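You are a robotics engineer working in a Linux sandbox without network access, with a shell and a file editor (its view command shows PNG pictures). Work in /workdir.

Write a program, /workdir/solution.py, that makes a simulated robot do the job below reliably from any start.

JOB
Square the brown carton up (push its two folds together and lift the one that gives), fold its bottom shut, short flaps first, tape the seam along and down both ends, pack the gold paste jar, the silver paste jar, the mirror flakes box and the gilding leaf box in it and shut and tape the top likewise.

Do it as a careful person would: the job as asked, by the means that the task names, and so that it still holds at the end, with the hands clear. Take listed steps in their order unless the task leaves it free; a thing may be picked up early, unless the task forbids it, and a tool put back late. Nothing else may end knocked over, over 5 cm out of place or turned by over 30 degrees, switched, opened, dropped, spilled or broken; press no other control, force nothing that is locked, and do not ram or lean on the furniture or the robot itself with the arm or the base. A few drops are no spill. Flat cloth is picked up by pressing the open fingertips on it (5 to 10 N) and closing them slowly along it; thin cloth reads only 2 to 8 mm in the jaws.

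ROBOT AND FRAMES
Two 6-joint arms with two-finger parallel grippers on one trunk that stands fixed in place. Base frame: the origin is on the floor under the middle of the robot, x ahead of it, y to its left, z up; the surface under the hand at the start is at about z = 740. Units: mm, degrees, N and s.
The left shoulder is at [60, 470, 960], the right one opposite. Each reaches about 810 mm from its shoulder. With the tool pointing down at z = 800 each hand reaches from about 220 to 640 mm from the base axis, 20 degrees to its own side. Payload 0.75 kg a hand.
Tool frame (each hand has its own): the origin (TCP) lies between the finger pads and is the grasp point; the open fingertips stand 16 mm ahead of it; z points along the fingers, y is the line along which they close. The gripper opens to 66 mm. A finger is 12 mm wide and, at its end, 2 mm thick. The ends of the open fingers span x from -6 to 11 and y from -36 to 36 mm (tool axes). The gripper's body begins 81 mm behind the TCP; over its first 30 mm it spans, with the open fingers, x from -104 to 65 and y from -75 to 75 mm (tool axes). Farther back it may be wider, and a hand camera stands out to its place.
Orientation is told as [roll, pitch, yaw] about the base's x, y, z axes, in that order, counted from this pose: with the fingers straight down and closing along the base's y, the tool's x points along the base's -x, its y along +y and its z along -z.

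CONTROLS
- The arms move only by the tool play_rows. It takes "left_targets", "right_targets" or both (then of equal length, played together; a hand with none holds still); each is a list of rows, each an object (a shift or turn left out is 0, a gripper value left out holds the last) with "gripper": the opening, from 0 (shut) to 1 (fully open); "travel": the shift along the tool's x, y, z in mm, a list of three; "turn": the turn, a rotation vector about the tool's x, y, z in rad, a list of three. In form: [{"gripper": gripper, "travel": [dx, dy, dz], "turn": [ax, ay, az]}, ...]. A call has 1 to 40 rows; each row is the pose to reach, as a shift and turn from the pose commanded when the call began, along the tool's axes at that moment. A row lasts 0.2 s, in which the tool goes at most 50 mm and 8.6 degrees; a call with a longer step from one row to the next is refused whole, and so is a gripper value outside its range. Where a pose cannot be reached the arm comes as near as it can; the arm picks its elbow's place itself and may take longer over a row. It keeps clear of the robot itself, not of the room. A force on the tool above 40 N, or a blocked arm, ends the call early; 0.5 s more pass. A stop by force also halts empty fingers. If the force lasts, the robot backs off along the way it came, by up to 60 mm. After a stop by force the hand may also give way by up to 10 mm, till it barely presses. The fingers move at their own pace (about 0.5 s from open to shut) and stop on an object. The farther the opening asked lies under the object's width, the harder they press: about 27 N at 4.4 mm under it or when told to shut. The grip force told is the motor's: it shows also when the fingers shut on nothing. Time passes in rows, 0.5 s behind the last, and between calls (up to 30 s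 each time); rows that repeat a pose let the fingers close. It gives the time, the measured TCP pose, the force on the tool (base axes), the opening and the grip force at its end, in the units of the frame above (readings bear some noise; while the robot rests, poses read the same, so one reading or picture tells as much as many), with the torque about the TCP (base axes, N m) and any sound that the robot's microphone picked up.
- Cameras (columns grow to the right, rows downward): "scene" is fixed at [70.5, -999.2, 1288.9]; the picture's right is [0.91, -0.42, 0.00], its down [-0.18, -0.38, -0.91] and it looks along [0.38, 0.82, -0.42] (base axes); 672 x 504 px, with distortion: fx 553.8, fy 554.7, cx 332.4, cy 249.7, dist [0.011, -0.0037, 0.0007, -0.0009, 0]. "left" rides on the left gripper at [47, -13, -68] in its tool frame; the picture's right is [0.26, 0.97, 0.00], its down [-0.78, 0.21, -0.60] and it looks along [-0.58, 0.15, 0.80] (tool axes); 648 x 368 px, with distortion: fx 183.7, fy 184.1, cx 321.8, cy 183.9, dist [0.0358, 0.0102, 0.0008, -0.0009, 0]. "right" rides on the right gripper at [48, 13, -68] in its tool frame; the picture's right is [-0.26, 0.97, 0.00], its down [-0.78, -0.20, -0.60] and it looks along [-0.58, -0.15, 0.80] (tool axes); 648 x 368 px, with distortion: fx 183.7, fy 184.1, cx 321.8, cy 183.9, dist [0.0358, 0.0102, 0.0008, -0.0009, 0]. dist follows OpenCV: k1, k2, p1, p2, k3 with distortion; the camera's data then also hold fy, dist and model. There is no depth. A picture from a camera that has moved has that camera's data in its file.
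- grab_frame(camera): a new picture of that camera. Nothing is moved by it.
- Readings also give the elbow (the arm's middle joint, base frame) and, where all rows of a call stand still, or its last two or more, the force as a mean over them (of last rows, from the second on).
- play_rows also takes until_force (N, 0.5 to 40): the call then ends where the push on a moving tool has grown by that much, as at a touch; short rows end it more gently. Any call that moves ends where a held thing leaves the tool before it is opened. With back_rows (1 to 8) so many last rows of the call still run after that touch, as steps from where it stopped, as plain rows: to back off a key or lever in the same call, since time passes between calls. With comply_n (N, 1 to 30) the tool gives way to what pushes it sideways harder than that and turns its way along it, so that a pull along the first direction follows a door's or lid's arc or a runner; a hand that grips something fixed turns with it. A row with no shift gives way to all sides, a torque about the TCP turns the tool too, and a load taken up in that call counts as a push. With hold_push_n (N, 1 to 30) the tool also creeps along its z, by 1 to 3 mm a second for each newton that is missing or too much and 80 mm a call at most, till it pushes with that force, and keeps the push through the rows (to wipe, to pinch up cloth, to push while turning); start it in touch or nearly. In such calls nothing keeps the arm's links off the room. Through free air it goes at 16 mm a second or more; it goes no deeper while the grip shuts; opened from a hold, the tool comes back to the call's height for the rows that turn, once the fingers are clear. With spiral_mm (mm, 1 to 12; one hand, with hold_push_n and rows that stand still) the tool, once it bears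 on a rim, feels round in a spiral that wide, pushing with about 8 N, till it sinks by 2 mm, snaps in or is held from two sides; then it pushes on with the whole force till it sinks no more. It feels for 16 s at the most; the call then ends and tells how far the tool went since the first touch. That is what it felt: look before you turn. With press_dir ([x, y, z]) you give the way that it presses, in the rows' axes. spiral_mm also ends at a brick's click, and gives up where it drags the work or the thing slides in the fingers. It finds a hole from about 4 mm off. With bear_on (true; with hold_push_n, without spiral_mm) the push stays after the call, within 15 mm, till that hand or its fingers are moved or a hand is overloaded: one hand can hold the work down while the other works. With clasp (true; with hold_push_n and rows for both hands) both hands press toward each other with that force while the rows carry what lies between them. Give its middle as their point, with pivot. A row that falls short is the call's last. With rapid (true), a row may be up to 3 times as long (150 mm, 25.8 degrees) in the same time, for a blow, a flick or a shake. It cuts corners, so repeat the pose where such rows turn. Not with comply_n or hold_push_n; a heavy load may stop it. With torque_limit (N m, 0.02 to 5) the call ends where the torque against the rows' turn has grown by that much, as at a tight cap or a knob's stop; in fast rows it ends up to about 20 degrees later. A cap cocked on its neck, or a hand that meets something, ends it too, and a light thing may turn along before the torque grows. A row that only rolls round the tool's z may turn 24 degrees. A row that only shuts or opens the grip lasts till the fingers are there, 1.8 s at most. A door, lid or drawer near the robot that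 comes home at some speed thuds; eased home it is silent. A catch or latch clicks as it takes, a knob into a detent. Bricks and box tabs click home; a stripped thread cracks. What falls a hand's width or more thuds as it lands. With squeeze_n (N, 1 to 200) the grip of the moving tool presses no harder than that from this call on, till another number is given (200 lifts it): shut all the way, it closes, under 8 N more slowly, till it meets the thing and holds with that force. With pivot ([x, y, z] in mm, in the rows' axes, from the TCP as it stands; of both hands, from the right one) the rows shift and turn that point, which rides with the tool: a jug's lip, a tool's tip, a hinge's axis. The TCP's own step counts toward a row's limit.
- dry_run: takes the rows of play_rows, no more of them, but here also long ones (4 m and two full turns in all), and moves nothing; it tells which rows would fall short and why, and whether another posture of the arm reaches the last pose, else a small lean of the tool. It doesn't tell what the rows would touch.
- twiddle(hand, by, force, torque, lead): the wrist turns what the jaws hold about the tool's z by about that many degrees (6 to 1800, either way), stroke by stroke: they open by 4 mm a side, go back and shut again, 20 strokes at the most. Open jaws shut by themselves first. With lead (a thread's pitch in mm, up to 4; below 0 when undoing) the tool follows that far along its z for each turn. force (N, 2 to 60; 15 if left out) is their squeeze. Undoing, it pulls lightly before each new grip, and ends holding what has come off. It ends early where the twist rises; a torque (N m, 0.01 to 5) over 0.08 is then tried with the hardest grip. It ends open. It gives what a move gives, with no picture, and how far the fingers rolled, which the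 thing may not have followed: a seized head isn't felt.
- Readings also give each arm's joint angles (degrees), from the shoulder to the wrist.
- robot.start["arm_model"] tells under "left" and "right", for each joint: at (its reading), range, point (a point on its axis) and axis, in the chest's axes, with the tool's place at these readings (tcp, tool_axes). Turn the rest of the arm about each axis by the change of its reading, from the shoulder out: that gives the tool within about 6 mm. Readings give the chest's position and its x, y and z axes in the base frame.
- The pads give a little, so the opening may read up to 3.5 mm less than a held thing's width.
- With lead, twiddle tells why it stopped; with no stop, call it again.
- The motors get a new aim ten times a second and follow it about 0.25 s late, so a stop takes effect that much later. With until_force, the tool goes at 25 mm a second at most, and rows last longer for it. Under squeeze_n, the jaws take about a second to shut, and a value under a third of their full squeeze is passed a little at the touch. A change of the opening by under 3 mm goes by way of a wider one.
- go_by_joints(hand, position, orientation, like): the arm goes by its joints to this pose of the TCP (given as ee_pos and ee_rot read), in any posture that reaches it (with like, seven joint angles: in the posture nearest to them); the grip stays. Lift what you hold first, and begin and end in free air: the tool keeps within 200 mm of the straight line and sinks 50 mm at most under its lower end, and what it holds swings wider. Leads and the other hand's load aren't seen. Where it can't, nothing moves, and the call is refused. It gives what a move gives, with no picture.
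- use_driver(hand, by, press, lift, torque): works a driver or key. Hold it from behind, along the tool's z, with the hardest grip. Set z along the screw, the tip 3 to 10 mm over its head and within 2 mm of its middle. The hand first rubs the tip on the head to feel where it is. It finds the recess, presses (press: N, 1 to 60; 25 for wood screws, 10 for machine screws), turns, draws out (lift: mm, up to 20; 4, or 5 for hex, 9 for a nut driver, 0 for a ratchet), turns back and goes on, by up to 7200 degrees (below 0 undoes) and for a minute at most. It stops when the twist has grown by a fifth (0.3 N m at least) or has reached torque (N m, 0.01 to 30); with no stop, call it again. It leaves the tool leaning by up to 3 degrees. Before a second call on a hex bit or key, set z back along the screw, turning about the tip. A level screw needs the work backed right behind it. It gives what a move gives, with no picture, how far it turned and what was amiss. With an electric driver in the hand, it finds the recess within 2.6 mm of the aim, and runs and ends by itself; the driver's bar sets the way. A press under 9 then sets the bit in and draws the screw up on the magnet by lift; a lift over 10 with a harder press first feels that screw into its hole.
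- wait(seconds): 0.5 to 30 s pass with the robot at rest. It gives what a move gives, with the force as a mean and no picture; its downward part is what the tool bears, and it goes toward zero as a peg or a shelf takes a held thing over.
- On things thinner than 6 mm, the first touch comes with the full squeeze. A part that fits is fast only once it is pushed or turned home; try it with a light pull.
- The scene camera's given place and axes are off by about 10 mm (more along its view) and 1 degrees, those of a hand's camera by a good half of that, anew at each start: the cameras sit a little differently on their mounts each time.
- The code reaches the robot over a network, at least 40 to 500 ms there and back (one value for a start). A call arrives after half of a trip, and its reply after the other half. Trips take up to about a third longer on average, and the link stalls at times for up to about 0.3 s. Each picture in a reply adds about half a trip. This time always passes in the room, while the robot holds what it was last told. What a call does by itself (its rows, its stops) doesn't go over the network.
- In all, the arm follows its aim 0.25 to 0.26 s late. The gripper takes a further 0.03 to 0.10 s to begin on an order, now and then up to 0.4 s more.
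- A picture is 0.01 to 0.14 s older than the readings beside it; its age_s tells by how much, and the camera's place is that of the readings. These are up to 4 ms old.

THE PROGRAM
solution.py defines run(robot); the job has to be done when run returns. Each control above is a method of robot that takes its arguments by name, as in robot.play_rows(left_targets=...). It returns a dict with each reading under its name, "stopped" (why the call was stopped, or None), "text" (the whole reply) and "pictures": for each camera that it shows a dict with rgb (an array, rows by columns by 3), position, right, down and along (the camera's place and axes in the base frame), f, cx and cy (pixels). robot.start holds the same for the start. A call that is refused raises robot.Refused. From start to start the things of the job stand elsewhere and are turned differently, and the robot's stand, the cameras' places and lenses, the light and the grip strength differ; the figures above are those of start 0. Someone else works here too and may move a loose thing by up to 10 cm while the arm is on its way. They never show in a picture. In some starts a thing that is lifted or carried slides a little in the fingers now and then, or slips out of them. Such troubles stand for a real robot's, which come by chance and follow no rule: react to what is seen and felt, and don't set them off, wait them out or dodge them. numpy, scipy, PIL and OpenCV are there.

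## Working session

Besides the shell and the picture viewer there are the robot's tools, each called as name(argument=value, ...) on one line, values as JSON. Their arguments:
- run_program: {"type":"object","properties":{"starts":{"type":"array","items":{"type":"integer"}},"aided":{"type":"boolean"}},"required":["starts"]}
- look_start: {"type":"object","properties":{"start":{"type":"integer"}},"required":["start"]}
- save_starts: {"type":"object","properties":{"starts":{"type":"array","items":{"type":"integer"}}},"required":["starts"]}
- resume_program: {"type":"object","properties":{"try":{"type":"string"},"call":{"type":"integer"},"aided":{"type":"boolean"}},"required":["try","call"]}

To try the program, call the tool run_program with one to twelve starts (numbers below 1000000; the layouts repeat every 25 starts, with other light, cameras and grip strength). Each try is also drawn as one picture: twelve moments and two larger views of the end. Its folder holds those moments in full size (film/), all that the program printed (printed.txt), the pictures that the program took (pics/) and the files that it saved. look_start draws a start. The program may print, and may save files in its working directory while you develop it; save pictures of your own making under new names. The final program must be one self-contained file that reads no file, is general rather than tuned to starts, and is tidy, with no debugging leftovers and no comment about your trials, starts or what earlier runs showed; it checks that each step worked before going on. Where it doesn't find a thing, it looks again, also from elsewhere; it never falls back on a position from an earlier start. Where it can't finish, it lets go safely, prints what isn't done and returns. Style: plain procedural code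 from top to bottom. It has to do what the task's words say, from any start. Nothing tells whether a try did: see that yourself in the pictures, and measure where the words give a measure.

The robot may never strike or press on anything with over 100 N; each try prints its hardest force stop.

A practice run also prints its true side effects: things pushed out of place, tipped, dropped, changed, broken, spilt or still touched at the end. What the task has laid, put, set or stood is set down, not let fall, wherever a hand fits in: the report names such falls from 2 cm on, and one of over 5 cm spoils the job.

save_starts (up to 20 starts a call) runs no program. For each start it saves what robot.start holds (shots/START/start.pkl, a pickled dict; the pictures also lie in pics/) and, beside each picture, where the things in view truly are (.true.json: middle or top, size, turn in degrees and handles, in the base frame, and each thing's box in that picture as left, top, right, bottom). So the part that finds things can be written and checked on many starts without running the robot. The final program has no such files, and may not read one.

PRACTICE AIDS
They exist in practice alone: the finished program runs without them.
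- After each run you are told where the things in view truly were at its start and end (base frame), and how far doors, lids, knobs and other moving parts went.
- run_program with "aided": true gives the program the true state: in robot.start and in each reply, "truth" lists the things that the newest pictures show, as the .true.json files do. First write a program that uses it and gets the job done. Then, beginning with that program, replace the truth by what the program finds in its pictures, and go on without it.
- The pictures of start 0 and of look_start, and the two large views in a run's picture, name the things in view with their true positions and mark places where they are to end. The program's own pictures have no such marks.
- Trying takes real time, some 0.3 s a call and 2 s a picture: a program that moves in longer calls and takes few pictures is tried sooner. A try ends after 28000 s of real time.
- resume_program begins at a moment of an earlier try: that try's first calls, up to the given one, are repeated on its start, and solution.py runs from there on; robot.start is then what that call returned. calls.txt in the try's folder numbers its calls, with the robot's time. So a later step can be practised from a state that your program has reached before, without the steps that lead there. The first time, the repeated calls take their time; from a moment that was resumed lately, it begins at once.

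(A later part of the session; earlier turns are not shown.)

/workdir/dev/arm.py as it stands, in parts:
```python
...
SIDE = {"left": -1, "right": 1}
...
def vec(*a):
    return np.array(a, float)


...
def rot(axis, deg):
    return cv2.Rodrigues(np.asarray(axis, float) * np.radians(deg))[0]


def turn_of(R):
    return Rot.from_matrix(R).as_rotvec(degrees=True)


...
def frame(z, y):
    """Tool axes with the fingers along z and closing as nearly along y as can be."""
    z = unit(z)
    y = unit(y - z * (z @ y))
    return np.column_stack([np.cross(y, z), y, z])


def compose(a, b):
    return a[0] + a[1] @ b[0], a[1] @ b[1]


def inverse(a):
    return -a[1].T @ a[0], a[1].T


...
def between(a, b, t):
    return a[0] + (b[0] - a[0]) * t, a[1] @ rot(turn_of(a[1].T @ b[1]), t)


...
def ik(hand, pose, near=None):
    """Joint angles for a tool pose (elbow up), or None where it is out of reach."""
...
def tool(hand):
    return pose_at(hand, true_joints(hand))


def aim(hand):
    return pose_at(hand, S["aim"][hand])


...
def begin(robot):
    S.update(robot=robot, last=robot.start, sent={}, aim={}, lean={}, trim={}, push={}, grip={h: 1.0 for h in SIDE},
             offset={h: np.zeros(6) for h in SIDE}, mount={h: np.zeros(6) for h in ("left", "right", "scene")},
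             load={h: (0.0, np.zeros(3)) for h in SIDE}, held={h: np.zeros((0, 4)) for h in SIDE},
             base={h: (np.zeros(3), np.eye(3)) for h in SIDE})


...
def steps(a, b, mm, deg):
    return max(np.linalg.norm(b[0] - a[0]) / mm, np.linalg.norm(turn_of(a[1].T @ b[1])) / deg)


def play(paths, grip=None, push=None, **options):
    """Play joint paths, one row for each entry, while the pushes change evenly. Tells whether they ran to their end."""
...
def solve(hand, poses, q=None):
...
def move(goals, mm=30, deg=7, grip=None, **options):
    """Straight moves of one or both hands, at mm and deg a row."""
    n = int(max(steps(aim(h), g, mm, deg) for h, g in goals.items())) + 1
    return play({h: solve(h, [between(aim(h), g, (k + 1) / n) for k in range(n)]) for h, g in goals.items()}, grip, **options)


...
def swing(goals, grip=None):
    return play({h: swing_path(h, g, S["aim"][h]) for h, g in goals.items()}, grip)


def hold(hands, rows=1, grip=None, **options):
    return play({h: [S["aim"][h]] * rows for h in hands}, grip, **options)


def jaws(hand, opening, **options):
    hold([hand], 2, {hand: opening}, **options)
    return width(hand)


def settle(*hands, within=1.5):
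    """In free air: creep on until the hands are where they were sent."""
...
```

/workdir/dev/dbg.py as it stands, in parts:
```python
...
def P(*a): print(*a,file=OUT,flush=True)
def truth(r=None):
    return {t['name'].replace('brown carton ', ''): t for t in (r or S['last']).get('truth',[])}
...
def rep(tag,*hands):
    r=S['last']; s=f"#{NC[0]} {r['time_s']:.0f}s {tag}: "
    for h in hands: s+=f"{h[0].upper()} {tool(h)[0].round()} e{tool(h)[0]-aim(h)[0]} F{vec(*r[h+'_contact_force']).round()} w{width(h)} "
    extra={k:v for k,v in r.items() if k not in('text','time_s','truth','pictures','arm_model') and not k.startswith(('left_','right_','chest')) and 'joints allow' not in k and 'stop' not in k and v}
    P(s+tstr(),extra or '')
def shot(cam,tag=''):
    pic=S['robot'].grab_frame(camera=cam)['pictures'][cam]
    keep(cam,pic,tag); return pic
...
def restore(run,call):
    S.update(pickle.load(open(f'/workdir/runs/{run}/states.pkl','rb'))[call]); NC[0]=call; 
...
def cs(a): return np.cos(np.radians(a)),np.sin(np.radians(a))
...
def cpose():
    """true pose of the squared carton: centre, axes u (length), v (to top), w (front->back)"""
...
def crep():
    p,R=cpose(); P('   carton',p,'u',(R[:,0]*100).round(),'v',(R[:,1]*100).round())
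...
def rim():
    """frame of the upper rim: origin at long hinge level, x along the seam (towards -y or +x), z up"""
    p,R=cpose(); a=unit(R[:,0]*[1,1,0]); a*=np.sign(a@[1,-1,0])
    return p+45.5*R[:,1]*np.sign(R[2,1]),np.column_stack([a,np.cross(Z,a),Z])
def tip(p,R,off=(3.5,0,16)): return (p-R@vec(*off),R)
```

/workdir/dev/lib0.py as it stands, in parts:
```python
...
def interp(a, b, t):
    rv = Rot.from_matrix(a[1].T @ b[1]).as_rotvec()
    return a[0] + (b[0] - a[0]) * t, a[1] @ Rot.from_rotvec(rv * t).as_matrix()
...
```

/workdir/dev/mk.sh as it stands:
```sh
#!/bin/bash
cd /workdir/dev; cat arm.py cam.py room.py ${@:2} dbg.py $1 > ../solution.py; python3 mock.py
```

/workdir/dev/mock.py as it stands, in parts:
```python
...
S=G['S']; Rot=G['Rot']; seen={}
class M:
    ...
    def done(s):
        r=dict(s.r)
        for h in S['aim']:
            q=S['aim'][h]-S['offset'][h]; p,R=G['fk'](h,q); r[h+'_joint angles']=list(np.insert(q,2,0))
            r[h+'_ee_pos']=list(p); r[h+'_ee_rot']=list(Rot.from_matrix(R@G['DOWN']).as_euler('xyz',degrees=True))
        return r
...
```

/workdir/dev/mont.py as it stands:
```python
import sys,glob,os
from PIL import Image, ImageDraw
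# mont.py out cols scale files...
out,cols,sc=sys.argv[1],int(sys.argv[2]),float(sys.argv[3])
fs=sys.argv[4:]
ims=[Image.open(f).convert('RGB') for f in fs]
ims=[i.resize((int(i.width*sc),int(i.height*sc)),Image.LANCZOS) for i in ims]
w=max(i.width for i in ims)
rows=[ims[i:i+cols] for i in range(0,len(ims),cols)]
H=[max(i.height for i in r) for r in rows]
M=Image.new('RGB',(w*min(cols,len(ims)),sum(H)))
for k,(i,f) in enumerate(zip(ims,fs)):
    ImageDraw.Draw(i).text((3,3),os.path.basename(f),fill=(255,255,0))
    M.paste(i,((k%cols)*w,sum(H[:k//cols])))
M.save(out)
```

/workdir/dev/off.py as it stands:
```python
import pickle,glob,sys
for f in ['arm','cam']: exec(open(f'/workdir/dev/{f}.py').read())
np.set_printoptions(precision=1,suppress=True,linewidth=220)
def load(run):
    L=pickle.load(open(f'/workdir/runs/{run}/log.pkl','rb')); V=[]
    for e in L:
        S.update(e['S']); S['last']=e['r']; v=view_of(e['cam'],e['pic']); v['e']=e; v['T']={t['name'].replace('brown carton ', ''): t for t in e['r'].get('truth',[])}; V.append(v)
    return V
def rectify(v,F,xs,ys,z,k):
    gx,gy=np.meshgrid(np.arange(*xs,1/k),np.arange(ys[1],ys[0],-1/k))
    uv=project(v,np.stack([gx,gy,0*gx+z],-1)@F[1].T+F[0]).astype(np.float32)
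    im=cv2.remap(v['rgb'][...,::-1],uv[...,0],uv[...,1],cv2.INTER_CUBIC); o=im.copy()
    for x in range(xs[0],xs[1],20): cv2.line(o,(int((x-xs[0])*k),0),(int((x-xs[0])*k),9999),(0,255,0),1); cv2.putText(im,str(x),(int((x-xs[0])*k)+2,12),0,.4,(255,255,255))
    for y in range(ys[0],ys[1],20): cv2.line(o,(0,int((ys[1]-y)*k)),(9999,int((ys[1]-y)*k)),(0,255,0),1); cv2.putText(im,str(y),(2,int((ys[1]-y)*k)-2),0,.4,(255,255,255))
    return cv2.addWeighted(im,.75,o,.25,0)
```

View /workdir/v/a.png

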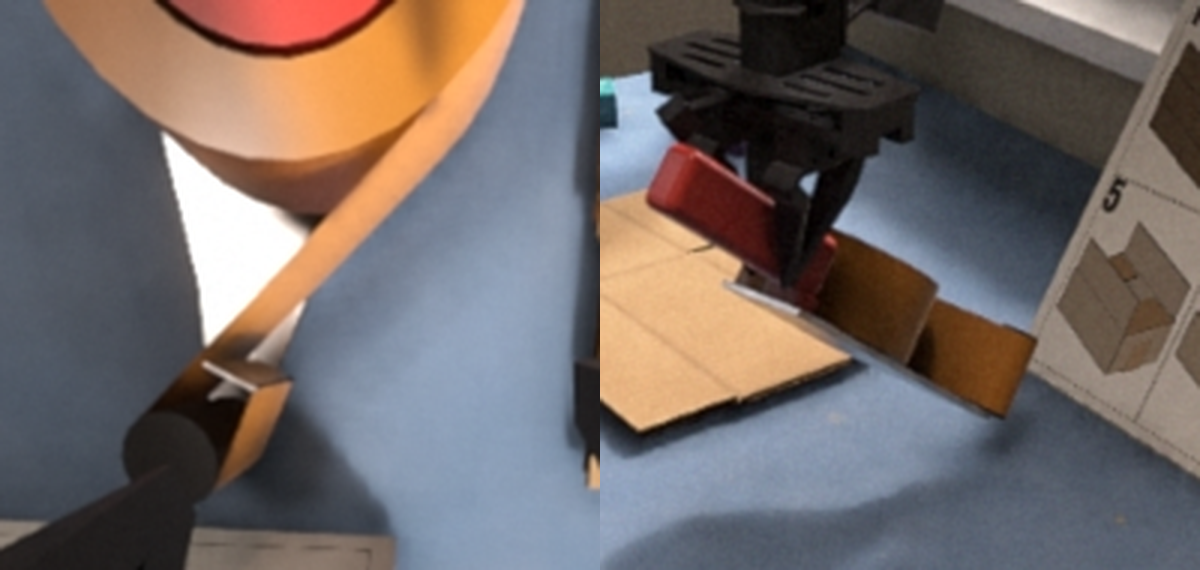

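```bash
cd /workdir; python3 dev/mont.py v/a.png 2 .8 runs/005_start19/s01[25]_right_.png; cut -c1-250 runs/005_start19/out.txt | tail -12; python3 - <<'E'
exec(open('/workdir/dev/off.py').read())
for v in load('005_start19')[-3:]:
    print([t for n,t in v['T'].items() if 'tape' in n])
E
```

```text
#2 4s look: R [ 573. -363.  855.] e[1.1 3.6 5.1] F[-17.  -4.  -1.] w66.0 ton[446, -75, 742] y-84 t0 gun[429, -413, 769] y18 t0 wall 2 B:r-0,f0,b0 T:l0,f0,b0  
#4 6s look: R [ 488. -394.  904.] e[2.  0.2 4.1] F[11.  2. -0.] w66.0 ton[446, -75, 742] y-84 t0 gun[429, -413, 769] y18 t0 wall 2 B:r-0,b0 T:r-0,f0,b0  
#6 7s look: R [ 393. -425.  903.] e[2.2 0.3 2.8] F[ 9.  2. -0.] w66.0 ton[446, -75, 742] y-84 t0 gun[429, -413, 769] y18 t0 wall 2 B:r-0,f0,b0 T:r-0,b0  
#8 9s above: R [ 388. -444.  842.] e[1.1 1.  2.7] F[ 8.  1. -3.] w66.0 ton[446, -75, 742] y-84 t0 gun[429, -413, 769] y18 t0 wall 2 B:r-0,f0,b0 T:r-0,b0  
#9 10s settled: R [ 387. -444.  839.] e[0.3 0.6 0.5] F[3. 0. 4.] w66.0 ton[446, -75, 742] y-84 t0 gun[429, -413, 769] y18 t0 wall 2 B:r-0,f0,b0 T:r-0,b0  
#10 12s down: R [ 387. -443.  770.] e[0.4 1.5 1. ] F[ 3. -0.  2.] w66.0 ton[446, -75, 742] y-84 t0 gun[429, -413, 769] y18 t0 wall 2 B:r-0,f0,b0 T:r-0,b0  
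#11 12s settled: R [ 387. -444.  768.] e[-0.2  0.9 -0.8] F[-7. -1.  2.] w66.0 ton[446, -75, 742] y-84 t0 gun[429, -413, 769] y18 t0 wall 2 B:r-0,f0,b0 T:r-0,b0  
#13 14s shut: R [ 387. -444.  768.] e[ 0.1  1.  -0.8] F[-6. -0.  4.] w21.6 ton[446, -75, 742] y-84 t0 gun[429, -412, 769] y17 t0 wall 2 B:l0,r-0,f0,b0 T:b0  
#14 16s up: R [ 387. -446.  915.] e[-0.1 -1.3 -4.2] F[  1.   0. -10.] w21.6 ton[446, -75, 742] y-84 t0 gun[425, -416, 878] y17 t40 wall 2 B:l0,r-0,f0,b0 T:b0  
#17 20s held: R [ 387. -446.  917.] e[ 0.7 -1.3 -2. ] F[ 1. -0. -9.] w21.6 ton[446, -75, 742] y-84 t0 gun[426, -416, 880] y17 t39 wall 2 B:l0,r-0,f0,b0 T:b0  
[-0.1, 0.04, -0.03]
real 20
[{'name': 'red tape gun', 'centre': [429.0, -413.0, 769.0], 'size': [307.0, 125.0, 58.0], 'yaw': 18.0, 'tilt': 0, 'foot_top_z': [740.0, 798.0], 'handles': [[346.0, -458.0, 769.0]]}]
[{'name': 'red tape gun', 'centre': [425.0, -416.0, 878.0], 'size': [307.0, 125.0, 58.0], 'yaw': 17.0, 'tilt': 40, 'foot_top_z': [757.0, 999.0], 'handles': [[362.0, -454.0, 938.0]]}]
[{'name': 'red tape gun', 'centre': [425.0, -416.0, 878.0], 'size': [307.0, 125.0, 58.0], 'yaw': 17.0, 'tilt': 40, 'foot_top_z': [757.0, 999.0], 'handles': [[362.0, -454.0, 938.0]]}]
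```

View /workdir/v/a.png

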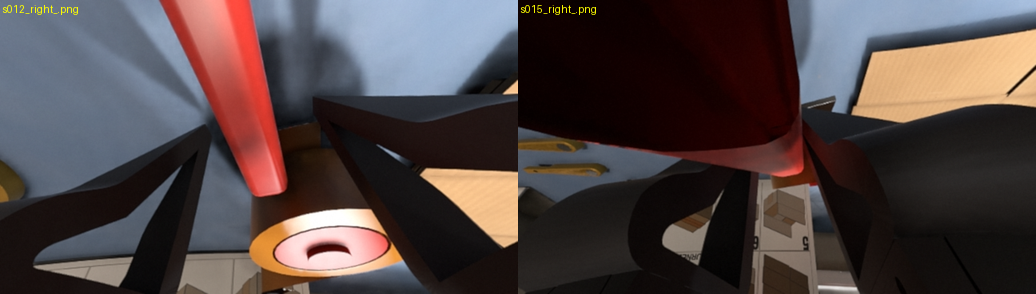

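```bash
cd /workdir/dev; cat >> dbg.py <<'E'

def gpose(guess=None):
    """true gun pose (origin bbox centre)"""
    t=truth().get('red tape gun')
    if t is None: return guess
    c=vec(*t['centre'])
    if guess is None: return c,rot(Z,t['yaw'])
    def res(x):
        R=rot(x,1)@guess[1]; hz=np.abs(R[2])@vec(*t['size'])
        return np.r_[c+R@vec(-93,-17,0)-t['handles'][0],1.5*(np.degrees(np.arccos(R[2,2]))-t['tilt']),hz-np.ptp(t['foot_top_z']),.02*x]
    return c,rot(least_squares(res,np.zeros(3)).x,1)@guess[1]
def grep(tag):
    G0=compose(tool('right'),S['gun']); G=gpose(G0); d=compose(inverse(G0),G); r=vec(141.5,-51,0)
    rep(tag,'right'); P('     gun turn',turn_of(d[1]),'roller off',d[0]+d[1]@r-r,'roller',G[0]+G[1]@r,[(n,{k:v for k,v in t.items() if k!='name'}) for n,t in truth().items() if 'tape' in n and 'gun' not in n])
E
cat > e17.py <<'E'
def experiment():
    restore('024_start7',89); B=('left','right'); h='right'
    move({k:(aim(k)[0]+vec(0,-60*SIDE[k],110),aim(k)[1]) for k in B}); move({'left':(vec(330,200,1020),aim('left')[1])})
    C=cpose(); g=(vec(0,-102,-71.7),frame(Y,Z)); up=lambda p,z:(p[0]+z*Z,p[1])
    swing({h:up(compose(C,g),60)},{h:.7}); move({h:compose(C,g)},mm=15); jaws(h,0)
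    E=(vec(400,-120,858),rot(Z,-20)@rot(X,-90))
    move({h:up(compose(C,g),20)}); move({h:up(compose(E,g),20)}); move({h:compose(E,g)},mm=5); jaws(h,.7); move({h:up(compose(E,g),60)}); rep('turned'); crep()
    o,F=rim(); a,b=F[:,0],F[:,1]
    def at(h,ang,r=48,gap=0):
        out=-b*SIDE[h]; c,s=cs(ang); t=np.interp(ang,[0,90],[55,45])
        R=frame(-out*cs(t)[1]-Z*cs(t)[0],-a*SIDE[h])
        return tip(o+70*out+r*(Z*c-out*s)+(6+gap)*(out*c+Z*s),R)
    move({h:(aim(h)[0]-80*b,aim(h)[1])})
    swing({h:at(h,0,70,40) for h in B},{h:0 for h in B}); move({h:at(h,0,48,8) for h in B}); settle(*B)
    def go(a0,a1): play({h:solve(h,[at(h,x) for x in np.linspace(a0,a1,int(abs(a1-a0)/7)+2)]) for h in B}); rep(f'f{a1}',*B)
    go(0,90); hold(B,25); rep('held'); go(90,30); go(30,90); hold(B,3,push={h:-3*Z for h in B}); hold(B,25); rep('pressed',*B); hold(B,2,push={h:0*Z for h in B}); go(90,30)
    move({h:at(h,20,120,80) for h in B}); crep()
    h='right'; G=gpose(); c,s=cs(48); g=tip(vec(-66,-17,-25),frame(vec(s,0,-c),Y)); S['gun']=inverse(g); S['home']=G
    swing({h:up(compose(G,g),130)},{h:.8}); move({h:up(compose(G,g),10)},mm=20); settle(h); move({h:compose(G,g)},mm=4); settle(h); grep('at gun'); shot('right')
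    jaws(h,0); grep('shut'); S['load'][h]=(.45,compose(S['gun'],(vec(20,0,0),np.eye(3)))[0])
    move({h:up(compose(G,g),30)},mm=6); grep('lift'); move({h:up(compose(G,g),150)}); grep('up'); shot('scene'); shot('right')
E
./mk.sh e17.py
```

```text
EXC
ll last):
  File "/workdir/solution.py", line 441, in run
    try: experiment()
         ~~~~~~~~~~^^
  File "/workdir/solution.py", line 562, in experiment
    swing({h:at(h,0,70,40) for h in B},{h:0 for h in B}); move({h:at(h,0,48,8) for h in B}); settle(*B)
    ~~~~~^^^^^^^^^^^^^^^^^^^^^^^^^^^^^^^^^^^^^^^^^^^^^^^
  File "/workdir/solution.py", line 253, in swing
    return play({h: swing_path(h, g, S["aim"][h]) for h, g in goals.items()}, grip)
                    ~~~~~~~~~~^^^^^^^^^^^^^^^^^^^
  File "/workdir/solution.py", line 240, in swing_path
    raise Trouble(f"the {hand} hand can't reach {np.round(goal[0])}")
Trouble: the left hand can't reach [ 521. -121.  984.]

real 0 calls 100
```

```bash
cd /workdir/dev; sed -i 's/    o,F=rim(); a,b=F/    o,F=vec(400,-120,902),rot(Z,-20); a,b=F/' e17.py; ./mk.sh e17.py
```

```text
EXC
Traceback (most recent call last):
  File "/workdir/solution.py", line 441, in run
    try: experiment()
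         ~~~~~~~~~~^^
  File "/workdir/solution.py", line 567, in experiment
    swing({h:up(compose(G,g),130)},{h:.8}); move({h:up(compose(G,g),10)},mm=20); settle(h); move({h:compose(G,g)},mm=4); settle(h); grep('at gun'); shot('right')
                ~~~~~~~^^^^^
  File "/workdir/solution.py", line 51, in compose
    return a[0] + a[1] @ b[0], a[1] @ b[1]
           ~^^^
TypeError: 'NoneType' object is not subscriptable

real 0 calls 111
```

```bash
cd /workdir/dev; sed -i 's/G=gpose();/G=(vec(428,-451,769),rot(Z,19));/' e17.py; ./mk.sh e17.py
```

```text
EXC
; move({h:up(compose(G,g),10)},mm=20); settle(h); move({h:compose(G,g)},mm=4); settle(h); grep('at gun'); shot('right')
                                            ~~~~^^^^^^^^^^^^^^^^^^^^^^^^^^^^^^^
  File "/workdir/solution.py", line 233, in move
    return play({h: solve(h, [between(aim(h), g, (k + 1) / n) for k in range(n)]) for h, g in goals.items()}, grip, **options)
                    ~~~~~^^^^^^^^^^^^^^^^^^^^^^^^^^^^^^^^^^^^^^^^^^^^^^^^^^^^^^^^
  File "/workdir/solution.py", line 225, in solve
    raise Trouble(f"the {hand} hand can't reach {np.round(pose[0])} {q}")
Trouble: the right hand can't reach [ 362. -492.  802.] [ -21.9   16.7  156.5  134.2   43.  -173.5]

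real 0 calls 112
```

```bash
cd /workdir/dev; cat > kin.py <<'E'
for f in ['arm','cam','room']: exec(open(f'/workdir/dev/{f}.py').read())
np.set_printoptions(precision=0,suppress=True,linewidth=220)
class R0: start={}
begin(R0)
def cs(a): return np.cos(np.radians(a)),np.sin(np.radians(a))
def tip(p,R,off=(3.5,0,16)): return (p-R@vec(*off),R)
up=lambda p,z:(p[0]+z*Z,p[1])
def dense(keys):
    out=[keys[0]];idx=[0]
    for a,b in zip(keys,keys[1:]):
        n=int(steps(a,b,10,2))+1; out+=[between(a,b,(k+1)/n) for k in range(n)]; idx.append(len(out)-1)
    return out,idx
E
cat > a11.py <<'E'
exec(open('kin.py').read())
c,s=cs(48); g=tip(vec(-66,-17,-25),frame(vec(s,0,-c),Y))
def gun(o,a,x,z,psi):
    c,s=cs(psi); xg=-a*c+Z*s; zg=np.cross(a,Z); R=np.column_stack([xg,np.cross(zg,xg),zg])
    return (o+a*x+z*Z-R@vec(141.5,-51,0),R)
for G in[(vec(428,-451,769),rot(Z,19)),(vec(480,-620,769),rot(Z,3))]:
 for yaw in(-45,-20,0,20):
  for top in(906,838):
    o=vec(400,-120,top); a=rot(Z,yaw)[:,0]
    keys=[G,up(G,150),gun(o,a,130,30,-90),gun(o,a,115,-45,-90),gun(o,a,0,12,-100),gun(o,a,-115,-50,-135)]
    P,idx=dense(keys); q=None; Q=[]
    for p in P:
        q=ik('right',compose(p,g),q); Q.append(q if q is not None else np.full(6,np.nan))
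    Q=np.array(Q); Q[:,3:]=np.unwrap(np.nan_to_num(Q[:,3:]),period=360,axis=0)
    print(yaw,top,*[Q[i][2:] for i in idx],np.abs(Q[:,4]).min().round())
E
python3 a11.py
```

```text
-45 906 [155. 140.  52. 176.] [154.  86.  30. 243.] [ 71.  17.  62. 514.] [ 88.  19.  47. 510.] [ 83. -14.  54. 546.] [ 65. -59.  79. 576.] 18.0
-45 838 [155. 140.  52. 176.] [154.  86.  30. 243.] [ 85.  20.  49. 509.] [ 98.  25.  35. 503.] [ 96. -17.  42. 551.] [ 72. -61.  74. 586.] 16.0
-20 906 [155. 140.  52. 176.] [154.  86.  30. 243.] [ 33.  30.  84. 497.] [ 63.  33.  66. 486.] [ 84.  14.  54. 504.] [109. -66.  56. 582.] 21.0
-20 838 [155. 140.  52. 176.] [154.  86.  30. 243.] [ 57.  32.  69. 487.] [ 75.  37.  55. 478.] [ 96.  17.  41. 500.] [115. -75.  52. 596.] 19.0
0 906 [155. 140.  52. 176.] [154.  86.  30. 243.] [ nan   0.   0. 360.] [ 25.  37.  89. 481.] [ 79.  31.  65. 477.] [134. -69.  36. 573.] 0.0
0 838 [155. 140.  52. 176.] [154.  86.  30. 243.] [ nan   0.   0. 360.] [ 48.  39.  75. 470.] [ 92.  35.  54. 469.] [142.  88. -34. 421.] 0.0
20 906 [155. 140.  52. 176.] [154.  86.  30. 243.] [ nan   0.   0. 360.] [ nan   0.   0. 360.] [ 69.  39.  81. 458.] [149.  19.  17. 462.] 0.0
20 838 [155. 140.  52. 176.] [154.  86.  30. 243.] [ nan   0.   0. 360.] [ nan   0.   0. 360.] [ 83.  42.  71. 449.] [159. 118.   6. 362.] 0.0
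-45 906 [ 137.  126.   41. -168.] [ 137.   82.   32. -114.] [ 71.  17.  62. 154.] [ 88.  19.  47. 150.] [ 83. -14.  54. 186.] [ 65. -59.  79. 216.] 23.0
-45 838 [ 137.  126.   41. -168.] [ 137.   82.   32. -114.] [ 85.  20.  49. 149.] [ 98.  25.  35. 143.] [ 96. -17.  42. 191.] [ 72. -61.  74. 226.] 21.0
-20 906 [ 137.  126.   41. -168.] [ 137.   82.   32. -114.] [ 33.  30.  84. 137.] [ 63.  33.  66. 126.] [ 84.  14.  54. 144.] [109. -66.  56. 222.] 24.0
-20 838 [ 137.  126.   41. -168.] [ 137.   82.   32. -114.] [ 57.  32.  69. 127.] [ 75.  37.  55. 118.] [ 96.  17.  41. 140.] [115. -75.  52. 236.] 23.0
0 906 [ 137.  126.   41. -168.] [ 137.   82.   32. -114.] [nan  0.  0.  0.] [ 25.  37.  89. 121.] [ 79.  31.  65. 117.] [134. -69.  36. 213.] 0.0
0 838 [ 137.  126.   41. -168.] [ 137.   82.   32. -114.] [nan  0.  0.  0.] [ 48.  39.  75. 110.] [ 92.  35.  54. 109.] [142.  88. -34.  61.] 0.0
20 906 [ 137.  126.   41. -168.] [ 137.   82.   32. -114.] [nan  0.  0.  0.] [nan  0.  0.  0.] [69. 39. 81. 98.] [149.  19.  17. 102.] 0.0
20 838 [ 137.  126.   41. -168.] [ 137.   82.   32. -114.] [nan  0.  0.  0.] [nan  0.  0.  0.] [83. 42. 71. 89.] [159. 118.   6.   2.] 0.0
```

```bash
cd /workdir/dev; python3 - <<'E'
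s=open('e17.py').read()
s=s.replace("rot(Z,-20)","rot(Z,-45)")
s=s.replace("R=frame(-out*cs(t)[1]-Z*cs(t)[0],-a*SIDE[h])","R=rot(Z,35 if h=='left' else 10)@frame(-out*cs(t)[1]-Z*cs(t)[0],-a*SIDE[h])")
s=s.replace("c,s=cs(48); g=tip(vec(-66,-17,-25),frame(vec(s,0,-c),Y))","c,s=cs(39); g=tip(vec(-56,-17,-24),frame(vec(s,0,-c),-Y))")
open('e17.py','w').write(s)
E
./mk.sh e17.py; python3 - <<'E'
import pickle
print(pickle.load(open('/workdir/shots/0/start.pkl','rb'))['arm_model']['right'])
E
```

```text
EXC
):
  File "/workdir/solution.py", line 441, in run
    try: experiment()
         ~~~~~~~~~~^^
  File "/workdir/solution.py", line 565, in experiment
    move({h:at(h,20,120,80) for h in B}); crep()
    ~~~~^^^^^^^^^^^^^^^^^^^^^^^^^^^^^^^^
  File "/workdir/solution.py", line 233, in move
    return play({h: solve(h, [between(aim(h), g, (k + 1) / n) for k in range(n)]) for h, g in goals.items()}, grip, **options)
                    ~~~~~^^^^^^^^^^^^^^^^^^^^^^^^^^^^^^^^^^^^^^^^^^^^^^^^^^^^^^^^
  File "/workdir/solution.py", line 225, in solve
    raise Trouble(f"the {hand} hand can't reach {np.round(pose[0])} {q}")
Trouble: the left hand can't reach [ 479.  -32. 1057.] None

real 0 calls 110

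{'at': [60.6, 17.61, 0.0, 65.43, 0.01, 97.66, 60.51], 'range': [[-175.0, 175.0], [-104.0, 70.0], [0.0, 0.0], [2.0, 178.0], [-175.0, 175.0], [-105.0, 126.0], [-175.0, 175.0]], 'point': [[60.0, -470.0, -48.0], [60.0, -470.0, 0.0], [60.0, -470.0, 0.0], [132.4, -341.5, 267.9], [229.9, -168.5, 292.1], [278.6, -82.0, 304.3], [278.0, -83.2, 199.5]], 'axis': [[0.0, 0.0, 1.0], [-0.8712, 0.4909, 0.0], [0.0, 0.0, 0.0], [-0.8712, 0.4909, 0.0], [0.4873, 0.8648, 0.1211], [-0.8712, 0.4909, 0.0002], [-0.0062, -0.0106, -0.9999]], 'slides': [False, False, False, False, False, False, False], 'tcp': [277.5, -84.2, 104.5], 'tool_axes': [[-1.0, -0.0007, 0.0054], [-0.0007, 0.9999, -0.0106], [-0.0054, -0.0106, -0.9999]]}
```

```bash
cd /workdir/dev; sed -i "s/    move({h:at(h,20,120,80) for h in B}); crep()/    move({h:(aim(h)[0]+vec(-20,-110*SIDE[h],20),aim(h)[1]) for h in B}); crep()/" e17.py; ./mk.sh e17.py
```

```text
  call 119 right joint jump 21 [-16.  -2. 150. 100.  23.  47.]
mock ok
```

resume_program(try="024_start7", call=89, aided=true)

```text
start 7: the program ran to its end; ended at 321 s after 33 calls; force stops 0; side effects: kit gun is still touched; picture: runs/025_start7/film.png
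truly, at the start (base frame, mm): brown carton middle [355.0, -29.0, 742.0], turned -97.0 degrees; gold paste jar middle [338.0, 167.0, 758.0], turned 19.0 degrees; brown carton inside top [315.0, -24.0, 813.0], turned -97.0 degrees; silver paste jar middle [446.0, 137.0, 758.0], turned -123.0 degrees; mirror flakes box middle [610.0, 169.0, 757.0], turned 85.0 degrees; gilding leaf box middle [431.0, 245.0, 754.0], turned -179.0 degrees; brown carton left wall middle [358.0, 1.0, 748.0], turned to 2.0 degrees (shut 90.0, open 0.0); brown carton left bottom flap middle [281.0, 10.0, 748.0], turned to 0.0 degrees (shut 90.0, open 0.0); brown carton front bottom flap middle [274.0, -19.0, 742.0], turned to 0.0 degrees (shut 90.0, open 0.0); brown carton left top flap middle [435.0, -8.0, 748.0], turned to 0.0 degrees (shut 90.0, open 0.0); brown carton front top flap middle [435.0, -38.0, 742.0], turned to 0.0 degrees (shut 90.0, open 0.0); brown carton back wall middle [338.0, -167.0, 751.0], turned to 178.0 degrees (shut 90.0, open 0.0); brown carton back bottom flap middle [257.0, -158.0, 751.0], turned to 0.0 degrees (shut 90.0, open 0.0); brown carton back top flap middle [419.0, -177.0, 751.0], turned to 0.0 degrees (shut 90.0, open 0.0)
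truly, at the end (base frame, mm): brown carton middle [352.0, -162.0, 856.0], turned -50.0 degrees; gold paste jar middle [519.0, 256.0, 758.0], turned 19.0 degrees; brown carton inside top [407.0, -116.0, 896.0], turned -50.0 degrees; silver paste jar middle [589.0, 261.0, 758.0], turned -123.0 degrees; mirror flakes box middle [610.0, 169.0, 757.0], turned 85.0 degrees; gilding leaf box middle [431.0, 245.0, 754.0], turned -179.0 degrees; red tape gun middle [428.0, -448.0, 908.0], turned 20.0 degrees; brown carton back bottom flap middle [443.0, -87.0, 926.0], turned to 47.6 degrees (shut 90.0, open 0.0); brown carton left bottom flap middle [365.0, -66.0, 900.0], turned to 87.3 degrees (shut 90.0, open 0.0); brown carton left wall middle [342.0, -39.0, 856.0], turned to 89.2 degrees (shut 90.0, open 0.0); brown carton back wall middle [463.0, -70.0, 856.0], turned to 90.8 degrees (shut 90.0, open 0.0); brown carton front bottom flap middle [373.0, -145.0, 925.0], turned to 49.7 degrees (shut 90.0, open 0.0); brown carton right bottom flap middle [451.0, -167.0, 900.0], turned to 87.1 degrees (shut 90.0, open 0.0); brown carton left top flap middle [342.0, -39.0, 779.0], turned to 0.0 degrees (shut 90.0, open 0.0); brown carton back top flap middle [460.0, -73.0, 775.0], turned to 5.8 degrees (shut 90.0, open 0.0); mirror ring middle [430.0, -695.0, 744.0], turned -90.0 degrees
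truly, parts that move: brown carton left wall turns from 90 (shut) to 0 (open) degrees: 2 at the start, 2 to 90.1 on the way, 89.2 at the end; brown carton left bottom flap turns from 90 (shut) to 0 (open) degrees: 0 at the start, 0 to 137.6 on the way, 87.3 at the end; brown carton front bottom flap turns from 90 (shut) to 0 (open) degrees: 0 at the start, -1.7 to 85.7 on the way, 49.7 at the end; brown carton left top flap turns from 90 (shut) to 0 (open) degrees: 0 at the start, 0 to 0 on the way, 0 at the end; brown carton front top flap turns from 90 (shut) to 0 (open) degrees: 0 at the start, -18.6 to 1.2 on the way, -3.6 at the end; brown carton back wall turns from 90 (shut) to 0 (open) degrees: 178 at the start, 89.9 to 178 on the way, 90.8 at the end; brown carton back bottom flap turns from 90 (shut) to 0 (open) degrees: 0 at the start, -1 to 82.4 on the way, 47.6 at the end; brown carton back top flap turns from 90 (shut) to 0 (open) degrees: 0 at the start, -0.1 to 19.4 on the way, 5.8 at the end
```

```bash
cd /workdir; cut -c1-230 runs/025_start7/out.txt; python3 dev/mont.py v/a.png 2 .9 runs/025_start7/s1*png runs/025_start7/film/05*
```

```text
#99 267s turned: ton[348, -170, 856] y-45 t90 wall 87.2 B:l81,r81,f-0,b-1 T:l0,r-0,f1  
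   carton [ 400.5 -120.9  856.3] u [ 71. -70.   0.] v [  -0.   -0. -100.]
#104 279s f90: L [481. -56. 949.] e[63.9 39.4 27.4] F[ 9. 19. 11.] w0.0 R [ 388. -143.  955.] e[ 8.3  0.3 33.3] F[-14. -20.  24.] w0.0 ton[378, -143, 853] y-53 t90 wall 89.9 B:l83,r83,f26,b25 T:l0,r-0,f-19,b19  
#105 285s held: ton[358, -157, 856] y-53 t90 wall 90.1 B:l89,r89,f80,b74 T:r-0,f1,b4  
#106 288s f30: L [438. -73. 960.] e[-0.5  0.2  1.1] F[ 11. -11.  -1.] w0.0 R [ 358. -164.  960.] e[0.5 0.6 0.9] F[ 5.  6. -2.] w0.0 ton[353, -161, 856] y-50 t90 wall 90.1 B:l86,r86,f44,b40 T:l0,f-2,b4  
#107 290s f90: L [425. -93. 931.] e[7.7 2.8 8.8] F[-5. 11.  3.] w0.0 R [ 381. -143.  926.] e[1.8 0.3 4.2] F[-5. -8.  6.] w0.0 ton[354, -161, 856] y-50 t90 wall 88.8 B:l89,r89,f85,b79 T:l0,f-5,b6  
#109 297s pressed: L [425. -93. 927.] e[7.6 2.6 5.6] F[-2.  8.  5.] w0.0 R [ 382. -142.  925.] e[2.2 1.2 3.3] F[-4. -5.  6.] w0.0 ton[355, -161, 856] y-50 t90 wall 88.7 B:l90,r89,f86,b82 T:l0,f-6,b6  
#111 301s f30: L [438. -74. 960.] e[-0.2 -0.   0.4] F[ 11. -13.  -1.] w0.0 R [ 358. -165.  960.] e[-0.3  0.1  0.8] F[ 5.  5. -1.] w0.0 ton[352, -162, 856] y-50 t90 wall 89.2 B:l87,r87,f50,b48 T:l0,f-4,b6  
   carton [ 407.7 -116.3  856.3] u [ 65. -76.  -0.] v [  -0.   -0. -100.]
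#116 316s at gun: R [ 368. -489.  756.] e[-0.9  0.1  0.7] F[-6.  1.  8.] w52.2 ton[352, -162, 856] y-50 t90 wall 89.2 B:l87,r87,f50,b48 T:l0,b6  
     gun turn [-0.1  0.   0.3] roller off [ 1.1  0.6 -0.7] roller [ 578.4 -452.7  769. ] []
#118 317s shut: R [ 369. -491.  756.] e[ 0.5 -1.6  0.3] F[-6.  0.  6.] w21.6 ton[352, -162, 856] y-50 t90 wall 89.2 B:l87,r87,f50,b48 T:l0,b6  
     gun turn [-0.1  0.2  0.9] roller off [ 0.7  4.3 -1. ] roller [ 578.4 -451.9  769. ] []
#119 319s lift: R [ 367. -490.  784.] e[-1.1 -0.3 -1.1] F[  4.  -3. -12.] w21.6 ton[352, -162, 856] y-50 t90 gun[428, -448, 789] y19 t8 wall 89.2 B:l87,r87,f50,b48 T:l0,b6  
     gun turn [-1.4  7.7  0.6] roller off [  1.4   4.3 -26.5] roller [ 577.3 -449.6  771. ] []
#120 320s up: R [ 368. -489.  903.] e[-0.3  0.4 -2.1] F[-1.  1. -8.] w21.6 ton[352, -162, 856] y-50 t90 gun[429, -448, 908] y19 t8 wall 89.2 B:l87,r87,f50,b48 T:l0,b6  
     gun turn [-0.1  7.9  0.4] roller off [  1.1   3.2 -28.2] roller [ 578.1 -449.7  888. ] []
real 67 calls 122
```

View /workdir/v/a.png

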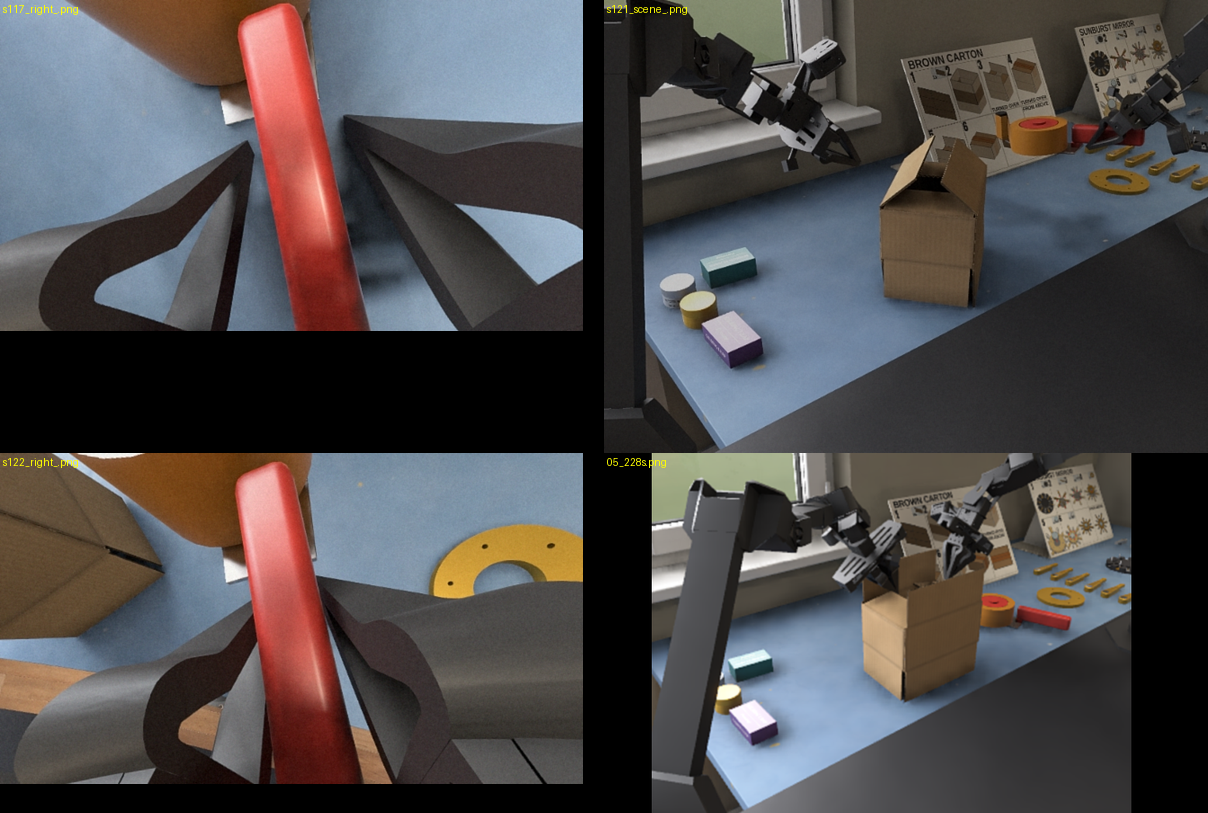

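```bash
cd /workdir/dev
cat >> dbg.py <<'E'
up=lambda p,z:(p[0]+z*Z,p[1])
def gun_at(o,a,x,z,psi):
    c,s=cs(psi); xg=-a*c+Z*s; zg=np.cross(a,Z); R=np.column_stack([xg,np.cross(zg,xg),zg])
    return compose((o+a*x+z*Z-R@vec(141.5,-51,0),R),inverse(S['gun']))
def regun():
    S['gun']=compose(inverse(tool('right')),gpose(compose(tool('right'),S['gun'])))
E
cat > e18.py <<'E'
def experiment():
    restore('025_start7',122); B=('left','right'); h='right'; regun()
    o,F=vec(407.7,-116.3,905.3),rot(Z,-50); a,b=F[:,0],F[:,1]; g=lambda x,z,psi:{h:gun_at(o,a,x,z,psi)}
    c,s=cs(50); RL=frame(a*s-Z*c,b); L=lambda x,z:{'left':tip(o+a*x+z*Z,RL,(9,0,16))}
    swing(L(-30,70),{'left':1}); settle('left'); move(L(-30,2),mm=6); move(L(-30,0),mm=1,push={'left':-8*Z}); rep('pressed','left'); crep()
    swing(g(190,40,-70)); grep('hang'); regun(); move(g(135,-45,-80)); settle(h); grep('ready'); shot('scene'); shot('left')
    move(g(117,-45,-80),mm=3); grep('near'); move(g(115,-45,-80),mm=1,push={h:-3*a}); grep('touch'); P(S['last']['text'][:300]); crep()
    move(g(115,-20,-80),mm=3); grep('roll'); move(g(115,0,-80),mm=3); grep('corner'); shot('left'); crep()
    for t in(30,60,90):
        c,s=cs(t); move(g(103.4+12*c,12*s,-80-t/9),mm=2,push={h:-3*a*c-5*Z*s})
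    grep('top'); shot('left'); move(g(70,12,-90),mm=4); grep('70'); move(g(30,12,-90),mm=4); grep('30'); crep(); shot('left'); shot('scene')
E
./mk.sh e18.py
```

```text
EXC
rkdir/solution.py", line 560, in experiment
    swing(g(190,40,-70)); grep('hang'); regun(); move(g(135,-45,-80)); settle(h); grep('ready'); shot('scene'); shot('left')
                                                 ~~~~^^^^^^^^^^^^^^^^
  File "/workdir/solution.py", line 233, in move
    return play({h: solve(h, [between(aim(h), g, (k + 1) / n) for k in range(n)]) for h, g in goals.items()}, grip, **options)
                    ~~~~~^^^^^^^^^^^^^^^^^^^^^^^^^^^^^^^^^^^^^^^^^^^^^^^^^^^^^^^^
  File "/workdir/solution.py", line 225, in solve
    raise Trouble(f"the {hand} hand can't reach {np.round(pose[0])} {q}")
Trouble: the right hand can't reach [ 641. -257. 1164.] None

real 0 calls 126
```

```bash
cd /workdir/dev; sed -i 's/,-70))/,-100))/; s/,-80-t\/9)/,-100)/; s/,-80)/,-100)/g; s/,-90)/,-100)/g' e18.py; ./mk.sh e18.py
```

```text
EXC
r/solution.py", line 560, in experiment
    swing(g(190,40,-100)); grep('hang'); regun(); move(g(135,-45,-100)); settle(h); grep('ready'); shot('scene'); shot('left')
                                                  ~~~~^^^^^^^^^^^^^^^^^
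  File "/workdir/solution.py", line 233, in move
    return play({h: solve(h, [between(aim(h), g, (k + 1) / n) for k in range(n)]) for h, g in goals.items()}, grip, **options)
                    ~~~~~^^^^^^^^^^^^^^^^^^^^^^^^^^^^^^^^^^^^^^^^^^^^^^^^^^^^^^^^
  File "/workdir/solution.py", line 225, in solve
    raise Trouble(f"the {hand} hand can't reach {np.round(pose[0])} {q}")
Trouble: the right hand can't reach [ 573. -117. 1205.] None

real 0 calls 126
```

```bash
cd /workdir/dev; python3 - <<'E'
s=open('mock.py').read()
s=s.replace("        r=dict(s.r)\n        for h in S['aim']","        r=dict(s.r)\n        if S['load']['right'][0]: r['truth']=[t for t in r['truth'] if 'gun' not in t['name']]\n        for h in S['aim']")
s=s.replace("[-700:]","[-330:]")
open('mock.py','w').write(s)
E
./mk.sh e18.py
```

```text
mock ok
```

resume_program(try="025_start7", call=122, aided=true)

```text
start 7: the program ran to its end; ended at 355 s after 20 calls; force stops 0; side effects: kit carton back bottom is still touched; kit carton front bottom is still touched; kit gun is still touched; picture: runs/026_start7/film.png
truly, at the start (base frame, mm): brown carton middle [355.0, -29.0, 742.0], turned -97.0 degrees; gold paste jar middle [338.0, 167.0, 758.0], turned 19.0 degrees; brown carton inside top [315.0, -24.0, 813.0], turned -97.0 degrees; silver paste jar middle [446.0, 137.0, 758.0], turned -123.0 degrees; mirror flakes box middle [610.0, 169.0, 757.0], turned 85.0 degrees; gilding leaf box middle [431.0, 245.0, 754.0], turned -179.0 degrees; brown carton left wall middle [358.0, 1.0, 748.0], turned to 2.0 degrees (shut 90.0, open 0.0); brown carton left bottom flap middle [281.0, 10.0, 748.0], turned to 0.0 degrees (shut 90.0, open 0.0); brown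 carton front bottom flap middle [274.0, -19.0, 742.0], turned to 0.0 degrees (shut 90.0, open 0.0); brown carton left top flap middle [435.0, -8.0, 748.0], turned to 0.0 degrees (shut 90.0, open 0.0); brown carton front top flap middle [435.0, -38.0, 742.0], turned to 0.0 degrees (shut 90.0, open 0.0); brown carton back wall middle [338.0, -167.0, 751.0], turned to 178.0 degrees (shut 90.0, open 0.0); brown carton back bottom flap middle [257.0, -158.0, 751.0], turned to 0.0 degrees (shut 90.0, open 0.0); brown carton back top flap middle [419.0, -177.0, 751.0], turned to 0.0 degrees (shut 90.0, open 0.0)
truly, at the end (base frame, mm): brown carton middle [331.0, -137.0, 856.0], turned -49.0 degrees; gold paste jar middle [519.0, 256.0, 758.0], turned 19.0 degrees; brown carton inside top [385.0, -90.0, 896.0], turned -49.0 degrees; silver paste jar middle [589.0, 261.0, 758.0], turned -123.0 degrees; mirror flakes box middle [610.0, 169.0, 757.0], turned 85.0 degrees; gilding leaf box middle [431.0, 245.0, 754.0], turned -179.0 degrees; brown carton back bottom flap middle [412.0, -67.0, 905.0], turned to 85.6 degrees (shut 90.0, open 0.0); brown carton front bottom flap middle [357.0, -114.0, 904.0], turned to 86.1 degrees (shut 90.0, open 0.0); brown carton left bottom flap middle [341.0, -40.0, 898.0], turned to 89.4 degrees (shut 90.0, open 0.0); brown carton right bottom flap middle [428.0, -140.0, 898.0], turned to 89.4 degrees (shut 90.0, open 0.0); red tape gun middle [455.0, -173.0, 1066.0], turned -50.0 degrees; brown carton back wall middle [439.0, -43.0, 856.0], turned to 90.2 degrees (shut 90.0, open 0.0); brown carton left wall middle [318.0, -13.0, 856.0], turned to 89.8 degrees (shut 90.0, open 0.0); brown carton right wall middle [452.0, -167.0, 856.0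], turned to 89.8 degrees (shut 90.0, open 0.0); brown carton back top flap middle [437.0, -45.0, 775.0], turned to 5.3 degrees (shut 90.0, open 0.0); brown carton front top flap middle [329.0, -139.0, 775.0], turned to -3.4 degrees (shut 90.0, open 0.0)
truly, parts that move: brown carton left wall turns from 90 (shut) to 0 (open) degrees: 2 at the start, 2 to 90.1 on the way, 89.8 at the end; brown carton left bottom flap turns from 90 (shut) to 0 (open) degrees: 0 at the start, 0 to 89.5 on the way, 89.4 at the end; brown carton front bottom flap turns from 90 (shut) to 0 (open) degrees: 0 at the start, -1.7 to 86.1 on the way, 86.1 at the end; brown carton left top flap turns from 90 (shut) to 0 (open) degrees: 0 at the start, 0 to 0 on the way, 0 at the end; brown carton front top flap turns from 90 (shut) to 0 (open) degrees: 0 at the start, -18.6 to 1.2 on the way, -3.4 at the end; brown carton back wall turns from 90 (shut) to 0 (open) degrees: 178 at the start, 89.9 to 178 on the way, 90.2 at the end; brown carton back bottom flap turns from 90 (shut) to 0 (open) degrees: 0 at the start, -0.9 to 85.6 on the way, 85.6 at the end; brown carton back top flap turns from 90 (shut) to 0 (open) degrees: 0 at the start, 0 to 19.4 on the way, 5.3 at the end
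```

```bash
cd /workdir; cut -c1-300 runs/026_start7/out.txt; python3 dev/mont.py v/a.png 2 .9 runs/026_start7/s1*left*png runs/026_start7/s1*scene*png
```

```text
#125 329s pressed: L [385. -90. 929.] e[ 0.6 -1.5  6.4] F[ 2. -3. 11.] w65.9 ton[353, -162, 856] y-50 t90 gun[430, -448, 911] y20 t8 wall 89.3 B:l89,r89,f78,b77 T:l0,b6  
   carton [ 408.  -116.3  856.3] u [ 65. -76.  -0.] v [  -0.   -0. -100.]
#126 336s hang: R [ 538. -249. 1156.] e[-0.2  0.1 -2.3] F[-10.  -5. -10.] w21.6 ton[352, -163, 856] y-50 t90 gun[544, -279, 1091] y-50 t90 wall 89.3 B:l89,r89,f84,b84 T:l0,b5  
     gun turn [-2.3  0.4  0. ] roller off [-0.5 -2.2  0.7] roller [ 525.4 -259.1  943.1] []
#127 337s ready: R [ 505. -209. 1073.] e[ 0.2  0.2 -0.9] F[ 8.  6. -1.] w21.6 ton[352, -163, 856] y-50 t90 gun[511, -240, 1008] y-51 t90 wall 89.3 B:l89,r89,f84,b84 T:l0,b5  
     gun turn [1.  0.1 0.3] roller off [ 0.   1.6 -0.6] roller [ 495.  -220.3  859.7] []
#130 339s near: R [ 493. -195. 1071.] e[-0.7  0.4 -2.1] F[ 9.  6. -2.] w21.6 ton[352, -163, 856] y-50 t90 gun[498, -225, 1007] y-51 t90 wall 89.3 B:l89,r89,f84,b84 T:l0,f-3,b5  
     gun turn [ 1.  -0.  -0.6] roller off [-1.2 -1.7 -0.5] roller [ 480.8 -203.7  859.1] []
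#131 341s touch: R [ 491. -192. 1072.] e[-1.2  1.2 -2. ] F[ 8.  3. -4.] w21.6 ton[352, -163, 856] y-50 t90 gun[498, -224, 1007] y-51 t90 wall 89.3 B:l89,r89,f84,b84 T:l0,f-3,b5  
     gun turn [ 0.5  0.1 -0.2] roller off [-0.1  0.5 -0.8] roller [ 482.2 -205.1  858.6] []
time_s: 340.6
left_ee_pos: [380.4, -93.1, 924.2]
left_ee_rot: [3.6, -50.1, -54.6]
left_contact_force: [-0.8, 2.5, 8.2]
left_ft_torque: [-0.07, -0.09, -0.02]
left_gripper_width: 65.9
left_grasp_force: 0.3
left_joint angles: [63.6, 35.3, 0.0, 77.9, -31.5, 20.2, 35.7]
left_elbow: [159.1, 271.0, 1170.0]
   carton [ 407.  -117.   856.3] u [ 65. -76.  -0.] v [  -0.    0. -100.]
#132 343s roll: R [ 491. -191. 1096.] e[-0.8  2.  -2.7] F[  2.  -1. -10.] w21.6 ton[352, -163, 856] y-50 t90 gun[498, -223, 1032] y-53 t89 wall 89.3 B:l89,r89,f84,b84 T:l0,f-3,b5  
     gun turn [-1.7  0.1 -0.1] roller off [-0.7  0.3  1.1] roller [ 480.2 -206.5  883.6] []
#133 345s corner: R [ 491. -191. 1116.] e[-1.3  2.5 -2.5] F[ 1. -2. -9.] w21.6 ton[352, -163, 856] y-50 t90 gun[497, -223, 1052] y-52 t90 wall 89.3 B:l89,r89,f84,b84 T:l0,f-3,b5  
     gun turn [ 1.4 -0.  -0.1] roller off [-0.6  0.4 -0.5] roller [ 481.  -204.2  903.6] []
   carton [ 407.  -117.   856.3] u [ 65. -76.  -0.] v [  -0.    0. -100.]
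#137 349s top: R [ 486. -188. 1126.] e[ 1.1 -3.3 -4.8] F[-1. -3. -9.] w21.6 ton[352, -163, 856] y-50 t90 gun[492, -220, 1062] y-54 t89 wall 89.3 B:l89,r89,f84,b84 T:l0,f-3,b5  
     gun turn [ 0.3 -0.1  0.1] roller off [-0.7  0.9  0.1] roller [ 475.  -202.9  913.5] []
#139 352s 70: R [ 468. -165. 1127.] e[ 4.5 -6.4 -3.5] F[ 7.  1. -1.] w22.3 ton[352, -163, 856] y-50 t90 gun[478, -203, 1066] y-51 t90 wall 89.9 B:l89,r89,f84,b84 T:l0,f-3,b5  
     gun turn [2.  0.5 6. ] roller off [ 3.1 21.3 -2.3] roller [ 475.3 -199.2  915.7] []
#140 355s 30: R [ 444. -135. 1127.] e[ 6.5 -6.9 -3.7] F[-2. -9. -6.] w22.3 ton[331, -137, 856] y-49 t90 gun[455, -173, 1066] y-50 t90 wall 89.8 B:l89,r89,f86,b86 T:l0,f-3,b5  
     gun turn [1.4 0.5 5.7] roller off [ 3.  20.4 -1.8] roller [ 452.7 -169.9  915.6] []
   carton [384.9 -90.  856.3] u [ 66. -75.  -0.] v [  -0.    0. -100.]
real 45 calls 142
```

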